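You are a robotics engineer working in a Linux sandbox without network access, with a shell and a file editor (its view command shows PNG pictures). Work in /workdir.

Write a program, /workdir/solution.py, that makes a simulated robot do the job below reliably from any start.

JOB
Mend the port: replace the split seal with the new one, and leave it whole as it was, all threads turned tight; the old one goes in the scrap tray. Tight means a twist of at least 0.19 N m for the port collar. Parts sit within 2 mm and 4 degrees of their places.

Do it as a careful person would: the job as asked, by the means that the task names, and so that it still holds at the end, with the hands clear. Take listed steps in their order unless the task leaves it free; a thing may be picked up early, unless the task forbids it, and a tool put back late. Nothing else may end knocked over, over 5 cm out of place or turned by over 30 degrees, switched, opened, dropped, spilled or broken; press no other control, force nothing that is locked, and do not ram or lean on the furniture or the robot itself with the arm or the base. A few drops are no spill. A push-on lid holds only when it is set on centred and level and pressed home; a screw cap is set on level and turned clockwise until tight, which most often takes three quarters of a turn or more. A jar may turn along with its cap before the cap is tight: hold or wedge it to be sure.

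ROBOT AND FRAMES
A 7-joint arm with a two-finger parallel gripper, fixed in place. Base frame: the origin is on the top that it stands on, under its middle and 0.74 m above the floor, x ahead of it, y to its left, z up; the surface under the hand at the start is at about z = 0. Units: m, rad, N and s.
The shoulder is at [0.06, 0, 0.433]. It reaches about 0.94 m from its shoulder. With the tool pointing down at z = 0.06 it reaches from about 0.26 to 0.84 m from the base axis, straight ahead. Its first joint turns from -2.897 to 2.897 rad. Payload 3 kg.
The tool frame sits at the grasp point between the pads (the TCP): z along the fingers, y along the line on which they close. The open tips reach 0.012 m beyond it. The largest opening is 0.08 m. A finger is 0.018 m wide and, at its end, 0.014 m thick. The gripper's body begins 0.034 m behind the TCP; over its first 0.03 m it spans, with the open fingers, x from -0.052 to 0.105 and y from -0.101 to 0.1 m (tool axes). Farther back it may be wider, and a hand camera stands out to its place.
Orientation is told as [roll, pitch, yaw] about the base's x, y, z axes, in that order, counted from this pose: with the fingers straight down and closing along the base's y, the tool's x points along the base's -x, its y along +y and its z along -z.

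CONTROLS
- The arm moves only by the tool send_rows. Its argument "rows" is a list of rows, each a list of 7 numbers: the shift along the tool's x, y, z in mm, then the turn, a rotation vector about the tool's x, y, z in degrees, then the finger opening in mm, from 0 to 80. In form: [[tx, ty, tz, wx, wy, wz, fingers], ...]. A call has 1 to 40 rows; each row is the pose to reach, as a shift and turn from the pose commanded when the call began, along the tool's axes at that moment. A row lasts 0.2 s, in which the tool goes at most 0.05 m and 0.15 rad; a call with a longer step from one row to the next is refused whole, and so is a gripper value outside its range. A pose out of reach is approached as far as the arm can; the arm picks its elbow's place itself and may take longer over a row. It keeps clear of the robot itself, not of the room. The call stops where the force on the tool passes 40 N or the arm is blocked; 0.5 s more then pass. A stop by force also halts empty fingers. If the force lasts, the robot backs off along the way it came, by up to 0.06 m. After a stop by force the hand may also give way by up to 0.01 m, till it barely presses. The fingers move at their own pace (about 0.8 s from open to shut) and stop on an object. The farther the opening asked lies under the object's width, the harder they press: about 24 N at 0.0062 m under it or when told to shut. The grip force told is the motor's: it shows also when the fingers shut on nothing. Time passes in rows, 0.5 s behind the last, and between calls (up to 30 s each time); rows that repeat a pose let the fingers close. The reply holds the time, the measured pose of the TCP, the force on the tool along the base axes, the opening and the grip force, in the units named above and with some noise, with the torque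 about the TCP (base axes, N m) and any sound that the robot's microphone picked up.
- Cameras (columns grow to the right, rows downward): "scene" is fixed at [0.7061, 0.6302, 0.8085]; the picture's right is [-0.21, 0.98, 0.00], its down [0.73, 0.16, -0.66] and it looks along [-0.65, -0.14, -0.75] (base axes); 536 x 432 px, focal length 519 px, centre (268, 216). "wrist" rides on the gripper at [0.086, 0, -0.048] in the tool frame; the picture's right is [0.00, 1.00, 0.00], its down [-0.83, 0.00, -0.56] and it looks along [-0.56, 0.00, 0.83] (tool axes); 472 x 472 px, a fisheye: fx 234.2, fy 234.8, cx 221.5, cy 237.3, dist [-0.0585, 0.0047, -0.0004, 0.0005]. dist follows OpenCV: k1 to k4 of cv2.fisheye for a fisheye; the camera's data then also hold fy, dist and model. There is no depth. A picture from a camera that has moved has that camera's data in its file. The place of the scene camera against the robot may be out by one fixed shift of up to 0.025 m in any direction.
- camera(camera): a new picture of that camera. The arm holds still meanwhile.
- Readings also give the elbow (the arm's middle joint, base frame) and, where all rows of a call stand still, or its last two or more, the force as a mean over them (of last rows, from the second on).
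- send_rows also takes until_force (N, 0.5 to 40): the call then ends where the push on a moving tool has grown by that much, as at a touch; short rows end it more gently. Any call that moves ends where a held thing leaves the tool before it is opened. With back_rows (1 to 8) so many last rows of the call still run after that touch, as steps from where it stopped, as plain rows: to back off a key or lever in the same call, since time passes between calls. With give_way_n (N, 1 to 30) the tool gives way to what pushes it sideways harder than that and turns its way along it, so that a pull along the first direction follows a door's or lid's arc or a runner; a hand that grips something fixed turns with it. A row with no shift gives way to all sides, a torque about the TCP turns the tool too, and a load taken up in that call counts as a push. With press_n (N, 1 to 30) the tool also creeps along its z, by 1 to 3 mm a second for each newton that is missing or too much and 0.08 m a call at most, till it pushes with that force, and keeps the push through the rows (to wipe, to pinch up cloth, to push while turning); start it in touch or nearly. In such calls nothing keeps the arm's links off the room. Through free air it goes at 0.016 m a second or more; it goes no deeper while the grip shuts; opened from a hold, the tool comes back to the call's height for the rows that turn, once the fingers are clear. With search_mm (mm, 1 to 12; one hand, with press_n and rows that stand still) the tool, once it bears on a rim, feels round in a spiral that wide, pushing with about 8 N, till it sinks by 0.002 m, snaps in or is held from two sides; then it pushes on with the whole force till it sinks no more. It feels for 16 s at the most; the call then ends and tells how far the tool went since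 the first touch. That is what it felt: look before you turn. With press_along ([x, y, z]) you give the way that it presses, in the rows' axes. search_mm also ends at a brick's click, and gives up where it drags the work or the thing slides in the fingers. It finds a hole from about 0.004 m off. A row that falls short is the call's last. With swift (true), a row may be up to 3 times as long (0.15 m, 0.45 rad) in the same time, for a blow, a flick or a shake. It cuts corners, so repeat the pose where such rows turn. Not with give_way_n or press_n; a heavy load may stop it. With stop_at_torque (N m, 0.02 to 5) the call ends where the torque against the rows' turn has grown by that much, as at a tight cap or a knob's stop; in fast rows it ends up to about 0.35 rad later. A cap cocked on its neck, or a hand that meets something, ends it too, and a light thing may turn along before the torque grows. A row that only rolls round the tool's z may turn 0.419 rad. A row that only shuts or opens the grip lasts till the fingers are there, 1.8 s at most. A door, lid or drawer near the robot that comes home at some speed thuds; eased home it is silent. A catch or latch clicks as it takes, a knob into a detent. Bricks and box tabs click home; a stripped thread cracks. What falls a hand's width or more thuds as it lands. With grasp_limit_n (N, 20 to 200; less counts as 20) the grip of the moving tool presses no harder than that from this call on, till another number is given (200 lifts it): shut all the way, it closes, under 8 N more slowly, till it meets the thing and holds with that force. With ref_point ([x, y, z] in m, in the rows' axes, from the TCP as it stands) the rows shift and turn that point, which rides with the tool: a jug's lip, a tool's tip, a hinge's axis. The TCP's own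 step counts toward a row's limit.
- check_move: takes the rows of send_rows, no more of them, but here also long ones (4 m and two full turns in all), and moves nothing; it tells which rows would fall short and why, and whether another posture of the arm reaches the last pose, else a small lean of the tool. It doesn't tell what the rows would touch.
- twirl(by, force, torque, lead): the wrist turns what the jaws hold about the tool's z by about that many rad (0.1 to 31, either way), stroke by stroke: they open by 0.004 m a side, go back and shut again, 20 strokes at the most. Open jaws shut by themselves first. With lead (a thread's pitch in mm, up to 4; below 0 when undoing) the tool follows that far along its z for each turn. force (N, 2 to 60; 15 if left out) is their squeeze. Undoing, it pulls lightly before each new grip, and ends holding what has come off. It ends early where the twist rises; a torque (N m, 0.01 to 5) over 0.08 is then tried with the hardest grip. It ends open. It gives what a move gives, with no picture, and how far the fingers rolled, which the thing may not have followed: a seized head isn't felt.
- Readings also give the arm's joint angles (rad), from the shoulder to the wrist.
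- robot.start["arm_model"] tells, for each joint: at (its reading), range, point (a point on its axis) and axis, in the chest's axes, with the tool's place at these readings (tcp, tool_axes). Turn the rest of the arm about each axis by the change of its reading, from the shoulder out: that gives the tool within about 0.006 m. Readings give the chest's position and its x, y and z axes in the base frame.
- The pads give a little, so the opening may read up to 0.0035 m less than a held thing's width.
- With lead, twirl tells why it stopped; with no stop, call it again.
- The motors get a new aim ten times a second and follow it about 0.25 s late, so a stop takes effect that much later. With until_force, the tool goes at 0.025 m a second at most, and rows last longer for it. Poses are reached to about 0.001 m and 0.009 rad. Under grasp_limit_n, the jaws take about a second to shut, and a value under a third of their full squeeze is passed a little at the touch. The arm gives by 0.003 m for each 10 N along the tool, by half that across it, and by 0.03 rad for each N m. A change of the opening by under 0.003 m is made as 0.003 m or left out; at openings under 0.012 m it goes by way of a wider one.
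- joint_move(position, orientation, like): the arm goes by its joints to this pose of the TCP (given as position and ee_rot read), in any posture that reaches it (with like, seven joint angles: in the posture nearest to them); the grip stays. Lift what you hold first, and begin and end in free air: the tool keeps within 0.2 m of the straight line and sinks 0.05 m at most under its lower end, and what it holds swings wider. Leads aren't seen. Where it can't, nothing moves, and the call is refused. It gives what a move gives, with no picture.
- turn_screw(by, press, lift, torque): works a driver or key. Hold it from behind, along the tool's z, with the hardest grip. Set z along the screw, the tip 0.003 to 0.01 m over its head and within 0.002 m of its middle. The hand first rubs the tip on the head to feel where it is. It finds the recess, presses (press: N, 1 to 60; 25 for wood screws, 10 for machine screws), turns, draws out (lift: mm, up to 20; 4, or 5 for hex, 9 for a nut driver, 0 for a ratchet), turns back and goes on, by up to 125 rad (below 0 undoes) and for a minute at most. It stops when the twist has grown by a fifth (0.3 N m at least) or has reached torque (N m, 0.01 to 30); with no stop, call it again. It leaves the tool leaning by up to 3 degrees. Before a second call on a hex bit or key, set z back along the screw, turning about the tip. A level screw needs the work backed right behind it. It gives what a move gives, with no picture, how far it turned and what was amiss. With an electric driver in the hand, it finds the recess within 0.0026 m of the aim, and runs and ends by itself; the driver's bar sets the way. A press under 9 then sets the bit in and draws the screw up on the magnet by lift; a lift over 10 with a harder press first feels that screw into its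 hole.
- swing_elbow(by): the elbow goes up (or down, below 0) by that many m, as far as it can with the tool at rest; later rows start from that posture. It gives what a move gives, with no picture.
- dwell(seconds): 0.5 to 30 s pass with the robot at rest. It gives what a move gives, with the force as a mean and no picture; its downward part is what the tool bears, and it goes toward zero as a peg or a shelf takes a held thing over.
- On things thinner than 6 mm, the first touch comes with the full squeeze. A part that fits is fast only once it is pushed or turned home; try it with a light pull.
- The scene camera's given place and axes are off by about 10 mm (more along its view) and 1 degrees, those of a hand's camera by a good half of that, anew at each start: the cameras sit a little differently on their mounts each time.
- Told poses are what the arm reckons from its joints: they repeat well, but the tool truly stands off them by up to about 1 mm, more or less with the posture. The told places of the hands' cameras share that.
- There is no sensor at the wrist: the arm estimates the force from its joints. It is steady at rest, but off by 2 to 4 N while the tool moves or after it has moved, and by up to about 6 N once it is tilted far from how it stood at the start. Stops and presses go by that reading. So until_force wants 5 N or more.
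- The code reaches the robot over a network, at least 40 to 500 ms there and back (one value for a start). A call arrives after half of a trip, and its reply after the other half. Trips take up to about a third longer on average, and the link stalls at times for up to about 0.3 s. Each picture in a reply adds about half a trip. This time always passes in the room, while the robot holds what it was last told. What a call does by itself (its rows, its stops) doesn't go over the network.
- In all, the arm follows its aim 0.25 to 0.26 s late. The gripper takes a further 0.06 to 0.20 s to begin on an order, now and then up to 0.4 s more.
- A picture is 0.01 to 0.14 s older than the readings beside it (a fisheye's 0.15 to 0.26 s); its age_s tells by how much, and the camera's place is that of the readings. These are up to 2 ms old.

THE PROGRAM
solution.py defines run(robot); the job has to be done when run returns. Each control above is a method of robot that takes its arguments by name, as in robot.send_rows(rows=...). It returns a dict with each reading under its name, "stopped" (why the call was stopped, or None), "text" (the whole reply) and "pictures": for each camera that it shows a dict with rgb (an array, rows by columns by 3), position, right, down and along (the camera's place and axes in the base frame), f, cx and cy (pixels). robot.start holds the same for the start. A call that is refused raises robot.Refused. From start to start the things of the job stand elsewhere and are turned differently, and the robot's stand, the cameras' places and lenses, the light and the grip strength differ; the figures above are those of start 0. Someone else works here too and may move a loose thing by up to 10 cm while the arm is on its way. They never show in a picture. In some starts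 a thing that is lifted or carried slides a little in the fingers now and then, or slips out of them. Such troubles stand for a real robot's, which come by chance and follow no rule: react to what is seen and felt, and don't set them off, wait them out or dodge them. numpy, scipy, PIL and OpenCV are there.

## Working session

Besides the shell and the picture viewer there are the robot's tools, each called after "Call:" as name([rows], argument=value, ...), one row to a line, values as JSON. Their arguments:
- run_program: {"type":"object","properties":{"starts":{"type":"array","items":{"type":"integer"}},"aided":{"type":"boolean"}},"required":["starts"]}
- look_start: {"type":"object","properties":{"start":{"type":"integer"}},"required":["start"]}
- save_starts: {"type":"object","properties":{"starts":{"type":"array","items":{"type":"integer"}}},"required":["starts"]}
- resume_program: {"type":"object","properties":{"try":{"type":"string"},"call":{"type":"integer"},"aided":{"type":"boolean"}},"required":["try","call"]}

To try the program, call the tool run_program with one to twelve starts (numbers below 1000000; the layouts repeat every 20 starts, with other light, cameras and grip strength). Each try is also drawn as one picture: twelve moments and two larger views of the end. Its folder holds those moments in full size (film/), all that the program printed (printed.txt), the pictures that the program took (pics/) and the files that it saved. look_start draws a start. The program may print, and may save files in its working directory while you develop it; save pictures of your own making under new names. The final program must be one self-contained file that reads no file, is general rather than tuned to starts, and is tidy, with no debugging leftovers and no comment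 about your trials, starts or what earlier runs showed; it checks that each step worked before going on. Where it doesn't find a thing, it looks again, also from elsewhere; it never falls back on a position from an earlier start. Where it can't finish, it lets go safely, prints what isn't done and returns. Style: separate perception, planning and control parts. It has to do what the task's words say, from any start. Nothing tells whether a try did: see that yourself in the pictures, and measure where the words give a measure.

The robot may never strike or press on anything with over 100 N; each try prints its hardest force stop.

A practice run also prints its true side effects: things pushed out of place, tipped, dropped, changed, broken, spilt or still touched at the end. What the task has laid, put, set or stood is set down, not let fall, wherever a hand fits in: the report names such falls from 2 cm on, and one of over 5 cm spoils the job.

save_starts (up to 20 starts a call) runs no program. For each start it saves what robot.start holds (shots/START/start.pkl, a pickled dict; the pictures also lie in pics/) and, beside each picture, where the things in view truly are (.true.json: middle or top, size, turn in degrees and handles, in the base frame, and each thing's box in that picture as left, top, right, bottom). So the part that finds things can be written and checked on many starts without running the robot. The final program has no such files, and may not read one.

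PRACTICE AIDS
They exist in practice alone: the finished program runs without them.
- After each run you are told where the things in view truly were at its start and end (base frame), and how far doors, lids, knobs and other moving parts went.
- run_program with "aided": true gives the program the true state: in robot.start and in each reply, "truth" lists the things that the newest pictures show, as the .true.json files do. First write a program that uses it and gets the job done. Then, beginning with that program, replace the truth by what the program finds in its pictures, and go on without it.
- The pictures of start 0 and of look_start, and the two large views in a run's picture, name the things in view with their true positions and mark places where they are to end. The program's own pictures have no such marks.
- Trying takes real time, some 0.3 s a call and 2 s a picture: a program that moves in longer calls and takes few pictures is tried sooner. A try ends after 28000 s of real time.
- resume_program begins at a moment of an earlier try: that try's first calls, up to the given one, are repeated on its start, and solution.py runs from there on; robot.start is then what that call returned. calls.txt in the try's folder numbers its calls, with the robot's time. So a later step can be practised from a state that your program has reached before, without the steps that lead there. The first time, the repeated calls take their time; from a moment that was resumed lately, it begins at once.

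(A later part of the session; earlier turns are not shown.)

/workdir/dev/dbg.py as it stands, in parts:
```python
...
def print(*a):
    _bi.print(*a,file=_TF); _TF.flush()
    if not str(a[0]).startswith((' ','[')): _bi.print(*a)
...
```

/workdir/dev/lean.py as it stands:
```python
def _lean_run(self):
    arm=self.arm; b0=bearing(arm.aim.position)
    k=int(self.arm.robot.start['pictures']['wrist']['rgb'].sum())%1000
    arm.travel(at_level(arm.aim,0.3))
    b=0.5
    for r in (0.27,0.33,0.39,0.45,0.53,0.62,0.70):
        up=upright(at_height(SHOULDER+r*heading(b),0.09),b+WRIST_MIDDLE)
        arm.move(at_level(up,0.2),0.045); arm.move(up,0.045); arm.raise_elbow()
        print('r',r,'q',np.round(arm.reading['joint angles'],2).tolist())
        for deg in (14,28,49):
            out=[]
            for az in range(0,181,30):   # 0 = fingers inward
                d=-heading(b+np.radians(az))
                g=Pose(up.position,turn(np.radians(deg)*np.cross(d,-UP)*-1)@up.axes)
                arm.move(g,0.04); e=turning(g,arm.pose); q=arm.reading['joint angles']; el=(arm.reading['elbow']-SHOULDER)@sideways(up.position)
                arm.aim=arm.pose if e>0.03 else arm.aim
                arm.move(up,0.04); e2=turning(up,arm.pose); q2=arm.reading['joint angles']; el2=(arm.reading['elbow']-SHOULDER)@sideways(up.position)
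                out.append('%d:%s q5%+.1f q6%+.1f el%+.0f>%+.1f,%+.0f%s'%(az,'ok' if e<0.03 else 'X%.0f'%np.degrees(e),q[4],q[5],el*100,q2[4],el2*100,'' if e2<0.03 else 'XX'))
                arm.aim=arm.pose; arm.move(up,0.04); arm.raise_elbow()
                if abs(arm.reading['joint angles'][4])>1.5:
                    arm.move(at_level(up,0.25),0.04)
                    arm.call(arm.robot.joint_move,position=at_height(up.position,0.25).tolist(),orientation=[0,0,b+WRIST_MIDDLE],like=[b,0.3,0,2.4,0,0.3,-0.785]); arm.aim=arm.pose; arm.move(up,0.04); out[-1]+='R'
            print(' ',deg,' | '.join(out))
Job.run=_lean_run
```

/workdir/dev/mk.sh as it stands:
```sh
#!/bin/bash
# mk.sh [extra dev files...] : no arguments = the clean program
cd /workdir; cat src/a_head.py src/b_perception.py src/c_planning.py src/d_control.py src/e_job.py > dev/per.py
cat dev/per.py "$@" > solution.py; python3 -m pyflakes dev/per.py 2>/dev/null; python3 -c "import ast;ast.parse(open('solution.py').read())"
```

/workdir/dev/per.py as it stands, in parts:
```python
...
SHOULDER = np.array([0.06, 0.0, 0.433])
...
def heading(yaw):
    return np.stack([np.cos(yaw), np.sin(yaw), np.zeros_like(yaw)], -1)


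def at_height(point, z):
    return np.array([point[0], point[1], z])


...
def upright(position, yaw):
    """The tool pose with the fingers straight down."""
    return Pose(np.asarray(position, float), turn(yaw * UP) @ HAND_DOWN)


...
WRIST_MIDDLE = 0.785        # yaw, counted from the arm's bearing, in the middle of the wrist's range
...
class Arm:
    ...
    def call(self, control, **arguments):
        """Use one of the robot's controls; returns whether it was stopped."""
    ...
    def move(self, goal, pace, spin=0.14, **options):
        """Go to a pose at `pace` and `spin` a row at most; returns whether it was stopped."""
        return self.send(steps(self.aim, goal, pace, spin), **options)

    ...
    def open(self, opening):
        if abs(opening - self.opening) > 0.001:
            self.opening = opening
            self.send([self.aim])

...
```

```bash
cd /workdir; python3 - <<'E'
s=open('dev/lean.py').read()
s=s.replace("(0.27,0.33,0.39,0.45,0.53,0.62,0.70)","(0.70,0.62,0.53,0.46,0.40,0.34,0.28)")
i=s.index("                if abs(arm.reading['joint angles'][4])>1.5:"); j=s.index("            print(' ',deg")
s=s[:i]+'''                if abs(arm.reading['joint angles'][4])>1.5:
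                    far=upright(at_height(SHOULDER+0.62*heading(b),0.25),b+WRIST_MIDDLE)
                    arm.move(far,0.04); arm.aim=arm.pose; out[-1]+='R%+.1f'%arm.reading['joint angles'][4]
                    if abs(arm.reading['joint angles'][4])>1.0:
                        try: arm.call(arm.robot.joint_move,position=far.position.tolist(),orientation=[0,0,b+WRIST_MIDDLE],like=[b,0.6,0,1.7,0,0.8,-0.785]); arm.aim=arm.pose; out[-1]+='J'
                        except Setback: out[-1]+='j'
                    arm.move(up,0.04)
'''+s[j:]
s=s.replace("'%d:%s q5%+.1f q6%+.1f el%+.0f>%+.1f,%+.0f%s'","'%d:%s %+.1f %+.1f e%+.0f>%+.1f,%+.0f%s'")
open('dev/lean.py','w').write(s)
E
dev/mk.sh dev/dbg.py dev/lean.py
```

```text
(no output)
```

Call:
run_program(starts=[16], aided=true)

```text
start 16: the program ran to its end; ended at 666 s after 530 calls; force stops 114, the hardest at 105 N; side effects: none; picture: runs/033_start16/film.png
truly, at the start (base frame, m): new seal middle [0.295, -0.361, 0.012], turned -108.0 degrees; port window middle [0.29, -0.52, 0.076], turned -90.0 degrees; silver pressure ring middle [0.29, -0.52, 0.085], turned -90.0 degrees; port collar middle [0.29, -0.52, 0.076], turned -90.0 degrees; scrap tray top [0.265, -0.72, 0.012], turned -90.0 degrees; teal dive housing middle [0.29, -0.52, 0.039], turned -90.0 degrees; housing repair board middle [0.295, -0.52, 0.008], turned -90.0 degrees; scrap tray middle [0.265, -0.72, 0.019], turned -90.0 degrees
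truly, at the end (base frame, m): new seal middle [0.295, -0.361, 0.012], turned -108.0 degrees; port window middle [0.29, -0.52, 0.076], turned -90.0 degrees; port collar middle [0.29, -0.52, 0.076], turned -90.0 degrees; scrap tray top [0.265, -0.72, 0.012], turned -90.0 degrees
r 0.7 q [-0.74, 0.45, 0.37, 2.02, -0.23, 0.67, -0.88]
r 0.62 q [0.03, 0.64, 0.2, 2.05, -0.99, 0.39, 0.42]
r 0.53 q [0.23, 0.65, 0.22, 2.2, -0.37, 0.34, -0.53]
r 0.46 q [0.24, 0.55, 0.17, 2.43, -0.5, 0.2, -0.41]
r 0.4 q [0.47, 0.47, -0.0, 2.63, -0.16, 0.04, -0.66]
r 0.34 q [0.45, 0.44, -0.1, 2.76, -0.68, -0.07, -0.25]
r 0.28 q [0.87, 0.51, -0.57, 2.85, -1.07, -0.31, 0.12]
Not done: take the port apart; put the split seal in the scrap tray; fit the new seal, the window and the pressure ring; screw the collar on tight.
setbacks 0
```

```bash
cd /workdir; cat runs/033_start16/trace.txt | cut -c1-260
```

```text
      ! 2 stopped in row 20: the force on the tool passed its limit at 83 N (the readings are from after the stop); the commanded pose is now the measured one [] [ 621.6 -229.1  245.2]
      ! 3 stopped in row 2: the force on the tool passed its limit at 51 N (the readings are from after the stop); the commanded pose is now the measured one [] [ 626.6 -222.9  242.3]
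r 0.7 q [-0.74, 0.45, 0.37, 2.02, -0.23, 0.67, -0.88]
      ! 4 stopped in row 2: the force on the tool passed its limit at 48 N (the readings are from after the stop); the commanded pose is now the measured one [] [ 629.8 -218.3  239.7]
      ! 5 stopped in row 2: the force on the tool passed its limit at 50 N (the readings are from after the stop); the commanded pose is now the measured one [] [ 632.5 -210.3  235.9]
      ! 6 stopped in row 3: the force on the tool passed its limit at 49 N (the readings are from after the stop); the commanded pose is now the measured one [] [ 636.4 -200.3  231.3]
      ! 7 stopped in row 3: the force on the tool passed its limit at 40 N (the readings are from after the stop); the commanded pose is now the measured one [] [ 640.4 -192.   229.2]
      ! 8 stopped in row 2: the force on the tool passed its limit at 40 N (the readings are from after the stop); the commanded pose is now the measured one [] [ 643.1 -183.9  226.7]
      ! 9 stopped in row 2: the force on the tool passed its limit at 44 N (the readings are from after the stop); the commanded pose is now the measured one [] [ 645.7 -178.8  223.7]
      ! 10 stopped in row 2: the force on the tool passed its limit at 40 N (the readings are from after the stop); the commanded pose is now the measured one [] [ 649.  -170.5  221.3]
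      ! 11 stopped in row 3: the force on the tool passed its limit at 57 N (the readings are from after the stop); the commanded pose is now the measured one [] [ 652.5 -159.2  216.4]
      ! 12 stopped in row 3: the force on the tool passed its limit at 54 N (the readings are from after the stop); the commanded pose is now the measured one [] [ 655.2 -148.1  212.6]
      ! 13 stopped in row 2: the force on the tool passed its limit at 40 N (the readings are from after the stop); the commanded pose is now the measured one [] [ 656.5 -145.8  211.5]
      ! 14 stopped in row 2: the force on the tool passed its limit at 49 N (the readings are from after the stop); the commanded pose is now the measured one [] [ 656.8 -143.3  210.6]
      ! 15 stopped in row 2: the force on the tool passed its limit at 40 N (the readings are from after the stop); the commanded pose is now the measured one [] [ 657.1 -140.4  210.4]
      ! 16 stopped in row 2: the force on the tool passed its limit at 59 N (the readings are from after the stop); the commanded pose is now the measured one [] [ 658.5 -132.6  206. ]
      ! 17 stopped in row 2: the force on the tool passed its limit at 48 N (the readings are from after the stop); the commanded pose is now the measured one [] [ 658.8 -127.9  204.9]
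      ! 18 stopped in row 2: the force on the tool passed its limit at 40 N (the readings are from after the stop); the commanded pose is now the measured one [] [ 659.3 -124.2  204.4]
      ! 19 stopped in row 2: the force on the tool passed its limit at 40 N (the readings are from after the stop); the commanded pose is now the measured one [] [ 659.5 -120.6  203.6]
      ! 20 stopped in row 2: the force on the tool passed its limit at 40 N (the readings are from after the stop); the commanded pose is now the measured one [] [ 659.8 -119.3  202.5]
      ! 21 stopped in row 2: the force on the tool passed its limit at 49 N (the readings are from after the stop); the commanded pose is now the measured one [] [ 660.1 -115.4  201.5]
      ! 22 stopped in row 2: the force on the tool passed its limit at 49 N (the readings are from after the stop); the commanded pose is now the measured one [] [ 661.1 -111.7  199.7]
      ! 23 stopped in row 2: the force on the tool passed its limit at 40 N (the readings are from after the stop); the commanded pose is now the measured one [] [ 661.1 -109.6  199.4]
      ! 24 stopped in row 2: the force on the tool passed its limit at 48 N (the readings are from after the stop); the commanded pose is now the measured one [] [ 660.9 -103.1  197.7]
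  14 0:X41 -0.2 +0.6 e-18>-0.2,-18XX | 30:X47 -0.2 +0.5 e-18>-0.3,-18XX | 60:X49 -0.3 +0.4 e-17>-0.3,-17XX | 90:X51 -0.3 +0.3 e-17>-0.3,-17XX | 120:X51 -0.3 +0.3 e-17>-0.4,-17XX | 150:X50 -0.4 +0.2 e-16>-0.4,-16XX | 180:X52 -0.4 +0.2 e-16>-0.4,-16XX
      ! 25 stopped in row 2: the force on the tool passed its limit at 41 N (the readings are from after the stop); the commanded pose is now the measured one [] [ 660.9 -102.4  196.6]
      ! 26 stopped in row 2: the force on the tool passed its limit at 50 N (the readings are from after the stop); the commanded pose is now the measured one [] [661.3 -99.5 195.3]
      ! 27 stopped in row 2: the force on the tool passed its limit at 40 N (the readings are from after the stop); the commanded pose is now the measured one [] [661.2 -96.3 195. ]
      ! 28 stopped in row 2: the force on the tool passed its limit at 40 N (the readings are from after the stop); the commanded pose is now the measured one [] [661.  -95.2 194. ]
      ! 29 stopped in row 2: the force on the tool passed its limit at 40 N (the readings are from after the stop); the commanded pose is now the measured one [] [661.2 -91.8 193.7]
      ! 30 stopped in row 2: the force on the tool passed its limit at 40 N (the readings are from after the stop); the commanded pose is now the measured one [] [661.5 -87.7 192.2]
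      ! 31 stopped in row 2: the force on the tool passed its limit at 40 N (the readings are from after the stop); the commanded pose is now the measured one [] [661.5 -82.1 190.7]
      ! 32 stopped in row 2: the force on the tool passed its limit at 43 N (the readings are from after the stop); the commanded pose is now the measured one [] [661.4 -78.5 189. ]
      ! 33 stopped in row 2: the force on the tool passed its limit at 40 N (the readings are from after the stop); the commanded pose is now the measured one [] [661.6 -75.6 189.2]
      ! 34 stopped in row 2: the force on the tool passed its limit at 53 N (the readings are from after the stop); the commanded pose is now the measured one [] [662.  -68.5 185.6]
      ! 35 stopped in row 2: the force on the tool passed its limit at 40 N (the readings are from after the stop); the commanded pose is now the measured one [] [661.8 -65.4 184.3]
      ! 36 stopped in row 2: the force on the tool passed its limit at 40 N (the readings are from after the stop); the commanded pose is now the measured one [] [661.8 -63.1 183.8]
      ! 37 stopped in row 2: the force on the tool passed its limit at 45 N (the readings are from after the stop); the commanded pose is now the measured one [] [662.9 -56.  181.7]
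      ! 38 stopped in row 2: the force on the tool passed its limit at 69 N (the readings are from after the stop); the commanded pose is now the measured one [] [662.5 -50.3 179. ]
      ! 39 stopped in row 2: the force on the tool passed its limit at 40 N (the readings are from after the stop); the commanded pose is now the measured one [] [662.7 -46.2 178.3]
      ! 40 stopped in row 2: the force on the tool passed its limit at 41 N (the readings are from after the stop); the commanded pose is now the measured one [] [663.7 -41.6 176.2]
      ! 41 stopped in row 2: the force on the tool passed its limit at 40 N (the readings are from after the stop); the commanded pose is now the measured one [] [663.8 -39.3 175.1]
      ! 42 stopped in row 2: the force on the tool passed its limit at 54 N (the readings are from after the stop); the commanded pose is now the measured one [] [663.8 -31.1 172.5]
      ! 43 stopped in row 2: the force on the tool passed its limit at 47 N (the readings are from after the stop); the commanded pose is now the measured one [] [664.8 -21.  169.1]
      ! 44 stopped in row 2: the force on the tool passed its limit at 40 N (the readings are from after the stop); the commanded pose is now the measured one [] [664.5 -12.8 167.9]
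      ! 45 stopped in row 2: the force on the tool passed its limit at 40 N (the readings are from after the stop); the commanded pose is now the measured one [] [664.2  -9.9 167.5]
  28 0:X65 -0.4 +0.2 e-16>-0.4,-15XX | 30:X62 -0.4 +0.2 e-15>-0.4,-15XX | 60:X57 -0.4 +0.2 e-14>-0.5,-14XX | 90:X53 -0.5 +0.1 e-13>-0.5,-13XX | 120:X50 -0.5 +0.1 e-12>-0.5,-12XX | 150:X51 -0.5 +0.1 e-12>-0.5,-12XX | 180:X54 -0.6 +0.0 e-10>-0.6,-10XX
      ! 46 stopped in row 2: the force on the tool passed its limit at 40 N (the readings are from after the stop); the commanded pose is now the measured one [] [663.6  -8.2 166.9]
      ! 47 stopped in row 2: the force on the tool passed its limit at 49 N (the readings are from after the stop); the commanded pose is now the measured one [] [663.7  -1.6 165.8]
      ! 48 stopped in row 2: the force on the tool passed its limit at 40 N (the readings are from after the stop); the commanded pose is now the measured one [] [663.3   3.5 164. ]
      ! 49 stopped in row 2: the force on the tool passed its limit at 40 N (the readings are from after the stop); the commanded pose is now the measured one [] [662.7   4.2 162.8]
      ! 50 stopped in row 2: the force on the tool passed its limit at 72 N (the readings are from after the stop); the commanded pose is now the measured one [] [663.   16.8 159.5]
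      ! 51 stopped in row 2: the force on the tool passed its limit at 52 N (the readings are from after the stop); the commanded pose is now the measured one [] [662.2  22.6 157.7]
      ! 52 stopped in row 2: the force on the tool passed its limit at 40 N (the readings are from after the stop); the commanded pose is now the measured one [] [661.2  25.9 155.3]
      ! 53 stopped in row 2: the force on the tool passed its limit at 53 N (the readings are from after the stop); the commanded pose is now the measured one [] [661.2  30.3 154.3]
      ! 54 stopped in row 2: the force on the tool passed its limit at 40 N (the readings are from after the stop); the commanded pose is now the measured one [] [660.8  34.1 153.2]
      ! 55 stopped in row 3: the force on the tool passed its limit at 60 N (the readings are from after the stop); the commanded pose is now the measured one [] [660.5  45.3 146.4]
      ! 56 stopped in row 2: the force on the tool passed its limit at 56 N (the readings are from after the stop); the commanded pose is now the measured one [] [659.5  52.5 144.1]
      ! 57 stopped in row 2: the force on the tool passed its limit at 40 N (the readings are from after the stop); the commanded pose is now the measured one [] [659.3  56.7 143.4]
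      ! 58 stopped in row 2: the force on the tool passed its limit at 41 N (the readings are from after the stop); the commanded pose is now the measured one [] [659.9  63.5 139.1]
      ! 59 stopped in row 2: the force on the tool passed its limit at 40 N (the readings are from after the stop); the commanded pose is now the measured one [] [658.7  67.2 138.4]
      ! 60 stopped in row 2: the force on the tool passed its limit at 55 N (the readings are from after the stop); the commanded pose is now the measured one [] [658.2  72.8 137.2]
      ! 62 stopped in row 2: the force on the tool passed its limit at 40 N (the readings are from after the stop); the commanded pose is now the measured one [] [658.6  78.8 134.2]
      ! 63 stopped in row 2: the force on the tool passed its limit at 44 N (the readings are from after the stop); the commanded pose is now the measured one [] [658.5  85.7 132.3]
      ! 64 stopped in row 2: the force on the tool passed its limit at 40 N (the readings are from after the stop); the commanded pose is now the measured one [] [657.6  91.3 130.7]
      ! 67 stopped in row 2: the force on the tool passed its limit at 42 N (the readings are from after the stop); the commanded pose is now the measured one [] [657.8 101.  128.3]
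      ! 68 stopped in row 2: the force on the tool passed its limit at 47 N (the readings are from after the stop); the commanded pose is now the measured one [] [657.5 105.4 126.6]
      ! 69 stopped in row 2: the force on the tool passed its limit at 43 N (the readings are from after the stop); the commanded pose is now the measured one [] [656.5 109.5 125. ]
  49 0:X81 -0.6 +0.1 e-10>-0.6,-10XX | 30:X74 -0.6 +0.1 e-9>-0.6,-9XX | 60:X65 -0.6 +0.1 e-8>-0.6,-8XX | 90:X56 -0.6 +0.2 e-6>-0.6,-5XX | 120:X53 -0.7 +0.2 e-5>-0.7,-4XX | 150:X56 -0.7 +0.2 e-4>-0.7,-4XX | 180:X61 -1.6 +0.7 e-20>-1.6,-20XX
      ! 71 stopped in row 3: the force on the tool passed its limit at 45 N (the readings are from after the stop); the commanded pose is now the measured one [] [645.5 139.7 136. ]
      ! 72 stopped in row 2: the force on the tool passed its limit at 46 N (the readings are from after the stop); the commanded pose is now the measured one [] [641.5 149.3 132.9]
r 0.62 q [0.03, 0.64, 0.2, 2.05, -0.99, 0.39, 0.42]
      ! 74 stopped in row 2: the force on the tool passed its limit at 40 N (the readings are from after the stop); the commanded pose is now the measured one [] [638.8 155.8 130.6]
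      ! 75 stopped in row 3: the force on the tool passed its limit at 47 N (the readings are from after the stop); the commanded pose is now the measured one [] [631.  181.3 122.7]
      ! 76 stopped in row 3: the force on the tool passed its limit at 42 N (the readings are from after the stop); the commanded pose is now the measured one [] [624.4 202.1 116.6]
      ! 78 stopped in row 2: the force on the tool passed its limit at 40 N (the readings are from after the stop); the commanded pose is now the measured one [] [619.9 214.  112.6]
      ! 79 stopped in row 3: the force on the tool passed its limit at 59 N (the readings are from after the stop); the commanded pose is now the measured one [] [616.  230.9 108.7]
      ! 80 stopped in row 2: the force on the tool passed its limit at 60 N (the readings are from after the stop); the commanded pose is now the measured one [] [614.3 232.  108.8]
      ! 82 stopped in row 2: the force on the tool passed its limit at 57 N (the readings are from after the stop); the commanded pose is now the measured one [] [613.7 232.  107.8]
      ! 83 stopped in row 2: the force on the tool passed its limit at 55 N (the readings are from after the stop); the commanded pose is now the measured one [] [613.6 231.7 106.5]
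      ! 84 stopped in row 3: the force on the tool passed its limit at 53 N (the readings are from after the stop); the commanded pose is now the measured one [] [614.3 231.7 108.1]
      ! 85 stopped in row 3: the force on the tool passed its limit at 47 N (the readings are from after the stop); the commanded pose is now the measured one [] [613.7 232.8 105.6]
      ! 86 stopped in row 2: the force on the tool passed its limit at 83 N (the readings are from after the stop); the commanded pose is now the measured one [] [608.  259.2  99.3]
      ! 87 stopped in row 2: the force on the tool passed its limit at 51 N (the readings are from after the stop); the commanded pose is now the measured one [] [612.7 233.5 105. ]
      ! 89 stopped in row 2: the force on the tool passed its limit at 53 N (the readings are from after the stop); the commanded pose is now the measured one [] [602.7 296.6  88.7]
      ! 93 stopped in row 2: the force on the tool passed its limit at 40 N (the readings are from after the stop); the commanded pose is now the measured one [] [603.5 297.4  89.9]
      ! 94 stopped in row 2: the force on the tool passed its limit at 40 N (the readings are from after the stop); the commanded pose is now the measured one [] [600.1 299.4  92.8]
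      ! 96 stopped in row 2: the force on the tool passed its limit at 42 N (the readings are from after the stop); the commanded pose is now the measured one [] [602.4 298.7  89. ]
  14 0:X43 -1.0 +0.4 e-10>-0.9,-10XX | 30:X28 -0.7 +0.5 e-8>-0.7,-8XX | 60:X22 -0.5 +0.4 e-5>-0.5,-5XX | 90:X19 -0.5 +0.4 e-5>-0.5,-5XX | 120:ok -0.7 +0.4 e-1>-0.6,-3XX | 150:ok -0.4 +0.2 e+1>-0.4,-2XX | 180:ok -0.4 +0.1 e-3>-0.3,-4XX
      ! 98 stopped in row 2: the force on the tool passed its limit at 40 N (the readings are from after the stop); the commanded pose is now the measured one [] [599.5 297.4  94. ]
      ! 99 stopped in row 1: the force on the tool passed its limit at 41 N (the readings are from after the stop); the commanded pose is now the measured one [] [598.7 299.   93.6]
      ! 100 stopped in row 1: the force on the tool passed its limit at 41 N (the readings are from after the stop); the commanded pose is now the measured one [] [597.6 299.5  91.5]
      ! 101 stopped in row 3: the force on the tool passed its limit at 59 N (the readings are from after the stop); the commanded pose is now the measured one [] [595.7 298.7  93.7]
      ! 103 stopped in row 1: the force on the tool passed its limit at 45 N (the readings are from after the stop); the commanded pose is now the measured one [] [597.9 300.5  90.4]
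      ! 105 stopped in row 4: the force on the tool passed its limit at 44 N (the readings are from after the stop); the commanded pose is now the measured one [] [596.  306.9  89.7]
      ! 108 stopped in row 4: the force on the tool passed its limit at 40 N (the readings are from after the stop); the commanded pose is now the measured one [] [598.3 301.2  92.5]
      ! 111 stopped in row 4: the force on the tool passed its limit at 46 N (the readings are from after the stop); the commanded pose is now the measured one [] [601.7 300.4  89.7]
      ! 114 stopped in row 4: the force on the tool passed its limit at 61 N (the readings are from after the stop); the commanded pose is now the measured one [] [604.3 296.9  90.4]
      ! 115 stopped in row 2: the force on the tool passed its limit at 40 N (the readings are from after the stop); the commanded pose is now the measured one [] [603.2 297.7  89.2]
      ! 117 stopped in row 4: the force on the tool passed its limit at 40 N (the readings are from after the stop); the commanded pose is now the measured one [] [603.1 298.1  89.9]
      ! 118 stopped in row 2: the force on the tool passed its limit at 40 N (the readings are from after the stop); the commanded pose is now the measured one [] [600.8 298.6  93.1]
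  28 0:X31 -0.3 +0.4 e-3>-0.3,-3XX | 30:X21 -0.3 +0.6 e-2>-0.3,-4 | 60:X3 -0.5 +0.9 e+3>-0.4,-1XX | 90:ok -0.6 +0.7 e+5>-0.4,-2XX | 120:ok -0.7 +0.3 e+8>-0.4,-1XX | 150:ok -0.5 -0.1 e+9>-0.5,-3XX | 180:ok -0.5 -0.3 e+1>-0.5,-6XX
      ! 120 stopped in row 2: the force on the tool passed its limit at 40 N (the readings are from after the stop); the commanded pose is now the measured one [] [599.6 298.9  93. ]
      ! 122 stopped in row 1: the force on the tool passed its limit at 51 N (the readings are from after the stop); the commanded pose is now the measured one [] [599.  298.   92.6]
      ! 123 stopped in row 3: the force on the tool passed its limit at 52 N (the readings are from after the stop); the commanded pose is now the measured one [] [595.3 300.9  94.2]
      ! 124 stopped in row 1: the force on the tool passed its limit at 40 N (the readings are from after the stop); the commanded pose is now the measured one [] [595.3 301.6  93.5]
      ! 126 stopped in row 7: the force on the tool passed its limit at 49 N (the readings are from after the stop); the commanded pose is now the measured one [] [597.4 294.3  88.2]
      ! 128 stopped in row 1: the force on the tool passed its limit at 43 N (the readings are from after the stop); the commanded pose is now the measured one [] [596.8 305.3  90.5]
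      ! 130 stopped in row 6: the force on the tool passed its limit at 40 N (the readings are from after the stop); the commanded pose is now the measured one [] [601.6 297.3  86.7]
      ! 132 stopped in row 7: the force on the tool passed its limit at 76 N (the readings are from after the stop); the commanded pose is now the measured one [] [603.3 300.1  91.3]
      ! 133 stopped in row 5: the force on the tool passed its limit at 40 N (the readings are from after the stop); the commanded pose is now the measured one [] [602.4 297.3  91.3]
      ! 135 stopped in row 7: the force on the tool passed its limit at 80 N (the readings are from after the stop); the commanded pose is now the measured one [] [604.2 295.9  87.6]
      ! 136 stopped in row 5: the force on the tool passed its limit at 55 N (the readings are from after the stop); the commanded pose is now the measured one [] [604.  297.3  89.1]
      ! 138 stopped in row 1: the force on the tool passed its limit at 40 N (the readings are from after the stop); the commanded pose is now the measured one [] [599.2 299.6  93.4]
      ! 140 stopped in row 1: the force on the tool passed its limit at 49 N (the readings are from after the stop); the commanded pose is now the measured one [] [598.5 300.   93.5]
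  49 0:X53 -0.2 +0.4 e-2>-0.2,-2XX | 30:X43 -0.2 +0.6 e-0>-0.2,-0XX | 60:X6 -0.5 +1.3 e+8>-0.2,-2XX | 90:X3 -0.6 +0.9 e+12>-0.3,+1XX | 120:X13 -0.6 +0.2 e+14>-0.3,-0XX | 150:X14 -0.3 -0.3 e+15>-0.4,-2XX | 180:X46 -0.5 +0.5 e-6>-0.5,-6XX
r 0.53 q [0.23, 0.65, 0.22, 2.2, -0.37, 0.34, -0.53]
  14 0:ok -0.3 +0.7 e-6>-0.4,-5 | 30:ok -0.4 +0.7 e-3>-0.4,-5 | 60:ok -0.5 +0.6 e-0>-0.4,-4 | 90:ok -0.5 +0.4 e+2>-0.3,-4 | 120:ok -0.6 +0.2 e+3>-0.3,-4 | 150:ok -0.5 -0.0 e+2>-0.4,-5 | 180:ok -0.5 -0.1 e-2>-0.4,-5
      ! 192 stopped in row 4: the force on the tool passed its limit at 48 N (the readings are from after the stop); the commanded pose is now the measured one [] [523.4 252.1  90.8]
  28 0:ok -0.3 +1.0 e-6>-0.4,-5 | 30:ok -0.4 +1.0 e-2>-0.4,-5 | 60:ok -0.6 +0.8 e+2>-0.4,-5 | 90:ok -0.8 +0.5 e+6>-0.4,-5 | 120:ok -0.9 +0.1 e+11>-0.4,-5 | 150:X12 -0.6 -0.1 e+3>-0.5,-5 | 180:ok -0.5 -0.5 e+4>-0.5,-7
      ! 201 stopped in row 7: the arm was blocked (hand on something outside); the commanded pose is now the measured one [] [511.8 254.5  89.2]
      ! 213 stopped in row 7: the force on the tool passed its limit at 40 N (the readings are from after the stop); the commanded pose is now the measured one [] [524.3 253.6  91.9]
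      ! 216 stopped in row 7: the force on the tool passed its limit at 55 N (the readings are from after the stop); the commanded pose is now the measured one [] [515.1 253.7 100.7]
      ! 221 stopped in row 7: the force on the tool passed its limit at 49 N (the readings are from after the stop); the commanded pose is now the measured one [] [516.  250.   98.5]
  49 0:X13 -0.2 +1.2 e-4>-0.3,-4 | 30:ok -0.3 +1.5 e+3>-0.3,-4 | 60:ok -0.5 +1.2 e+8>-0.3,-4 | 90:ok -0.8 +0.8 e+14>-0.3,-4 | 120:X2 -0.6 +0.1 e+25>-0.3,-4 | 150:X17 -2.2 +0.3 e-4>-0.8,-11 | 180:X6 -2.8 +0.7 e-30>-1.4,-23
r 0.46 q [0.24, 0.55, 0.17, 2.43, -0.5, 0.2, -0.41]
  14 0:ok -0.4 +0.6 e-6>-0.5,-5 | 30:ok -0.5 +0.5 e-3>-0.5,-5 | 60:ok -0.6 +0.4 e-1>-0.5,-5 | 90:ok -0.7 +0.3 e+2>-0.5,-5 | 120:ok -0.7 +0.0 e+5>-0.5,-5 | 150:ok -0.7 -0.2 e+5>-0.5,-5 | 180:ok -0.6 -0.2 e+1>-0.6,-6
  28 0:ok -0.1 +0.9 e-1>-0.1,-1 | 30:ok -0.2 +0.8 e+3>-0.1,-1 | 60:ok -0.3 +0.6 e+8>-0.1,-1 | 90:ok -0.3 +0.3 e+14>-0.1,-1 | 120:ok -0.1 -0.1 e+18>-0.1,-1 | 150:ok +0.0 -0.5 e+14>-0.2,-2 | 180:ok -2.4 +0.5 e-23>-1.3,-19
  49 0:X2 -0.1 +1.4 e-3>-0.3,-3XX | 30:ok -0.3 +1.3 e+3>-0.3,-3 | 60:ok -0.5 +1.1 e+10>-0.3,-2 | 90:ok -0.6 +0.6 e+18>-0.3,-2 | 120:ok -0.2 -0.1 e+29>-0.3,-3 | 150:ok -2.4 +0.9 e-4>-0.9,-11 | 180:X5 -2.9 +0.8 e-32>-1.6,-28
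r 0.4 q [0.47, 0.47, -0.0, 2.63, -0.16, 0.04, -0.66]
  14 0:ok -0.1 +0.4 e-2>-0.2,-1 | 30:ok -0.2 +0.4 e+2>-0.2,-1 | 60:ok -0.2 +0.3 e+5>-0.1,-1 | 90:ok -0.2 +0.1 e+9>-0.2,-1 | 120:ok -0.1 -0.1 e+9>-0.2,-1 | 150:ok -0.1 -0.3 e+7>-0.3,-2 | 180:ok -0.2 -0.4 e+1>-0.3,-2
  28 0:ok -0.1 +0.8 e-3>-0.3,-2 | 30:ok -0.3 +0.7 e+2>-0.3,-2 | 60:ok -0.4 +0.5 e+8>-0.2,-2 | 90:ok -0.4 +0.2 e+16>-0.2,-1 | 120:ok -0.0 -0.2 e+20>-0.3,-2 | 150:ok -2.3 +0.5 e-9>-1.1,-11 | 180:ok -2.5 +0.7 e-27>-1.5,-23
  49 0:ok -0.2 +1.3 e-7>-0.6,-4 | 30:ok -0.4 +1.2 e-1>-0.7,-5 | 60:ok -0.7 +1.1 e+6>-0.7,-4 | 90:ok -1.0 +0.7 e+13>-0.6,-4 | 120:ok -0.4 -0.1 e+30>-0.6,-4 | 150:ok -2.5 +1.0 e-8>-1.2,-12 | 180:X9 -2.9 +0.9 e-32>-1.7,-29
r 0.34 q [0.45, 0.44, -0.1, 2.76, -0.68, -0.07, -0.25]
  14 0:ok -0.5 +0.4 e-6>-0.8,-2 | 30:ok -0.6 +0.3 e-3>-0.8,-2 | 60:ok -0.8 +0.2 e+1>-0.8,-3 | 90:ok -0.9 +0.0 e+6>-0.9,-3 | 120:ok -0.7 -0.3 e+13>-0.9,-3 | 150:ok -0.6 -0.5 e+13>-1.0,-4 | 180:ok -0.4 -0.6 e+5>-0.7,-2
  28 0:ok -0.4 +0.7 e-7>-0.8,-3 | 30:ok -0.5 +0.7 e-2>-0.8,-3 | 60:ok -0.7 +0.5 e+3>-0.8,-2 | 90:ok -0.9 +0.2 e+11>-0.8,-2 | 120:ok -0.4 -0.3 e+23>-0.9,-3 | 150:ok -2.4 +0.6 e-11>-1.4,-11 | 180:ok -2.6 +0.7 e-28>-1.7,-22
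  49 0:ok -0.3 +1.2 e-9>-1.0,-3 | 30:ok -0.5 +1.2 e-2>-1.0,-4 | 60:ok -0.7 +1.0 e+5>-1.0,-3 | 90:ok -1.1 +0.7 e+11>-1.0,-4 | 120:ok -0.4 -0.1 e+31>-1.1,-4 | 150:ok -2.5 +1.1 e-9>-1.4,-11 | 180:X12 -2.9 +0.8 e-31>-1.7,-26
r 0.28 q [0.87, 0.51, -0.57, 2.85, -1.07, -0.31, 0.12]
      ! 472 stopped in row 10: the force on the tool passed its limit at 105 N (the readings are from after the stop); the commanded pose is now the measured one [] [596.5 295.8 244.7]
      ! 479 stopped in row 10: the force on the tool passed its limit at 66 N (the readings are from after the stop); the commanded pose is now the measured one [] [595.7 293.9 246.3]
  14 0:ok -0.8 +0.3 e-8>-1.9,-7R-0.5 | 30:ok -0.9 +0.3 e-5>-1.8,-4R-0.4 | 60:ok -1.1 +0.2 e-1>-1.7,-4R-0.4 | 90:ok -1.6 +0.2 e-2>-1.8,-5R-0.4 | 120:ok -2.1 +0.3 e-4>-1.9,-6R-0.4 | 150:ok -0.3 -0.6 e+11>-0.7,+2 | 180:X2 -0.3 -0.6 e+3>-0.4,+1
  28 0:ok -0.3 +0.6 e-5>-0.6,+1 | 30:ok -0.4 +0.5 e+2>-0.6,+1 | 60:ok -0.5 +0.3 e+10>-0.6,+2 | 90:ok -0.1 -0.0 e+20>-0.6,+1 | 120:ok +0.3 -0.4 e+22>-0.5,+1 | 150:X13 -0.0 -0.6 e+9>-0.3,+1 | 180:X16 -0.0 -0.6 e+0>-0.0,-0
  49 0:ok +0.0 +1.0 e+0>+0.0,+0 | 30:ok -0.0 +0.9 e+12>+0.1,-0 | 60:ok +0.2 +0.7 e+25>+0.2,-0 | 90:ok +0.6 +0.4 e+31>+0.3,-1 | 120:ok +1.6 -0.4 e+29>+0.0,+0 | 150:X34 -0.0 -0.6 e+8>-0.3,+1 | 180:X36 +0.0 -0.6 e+0>-0.0,-0
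[c529 p0] get_free  -> True 
Not done: take the port apart; put the split seal in the scrap tray; fit the new seal, the window and the pressure ring; screw the collar on tight.
setbacks 0
```

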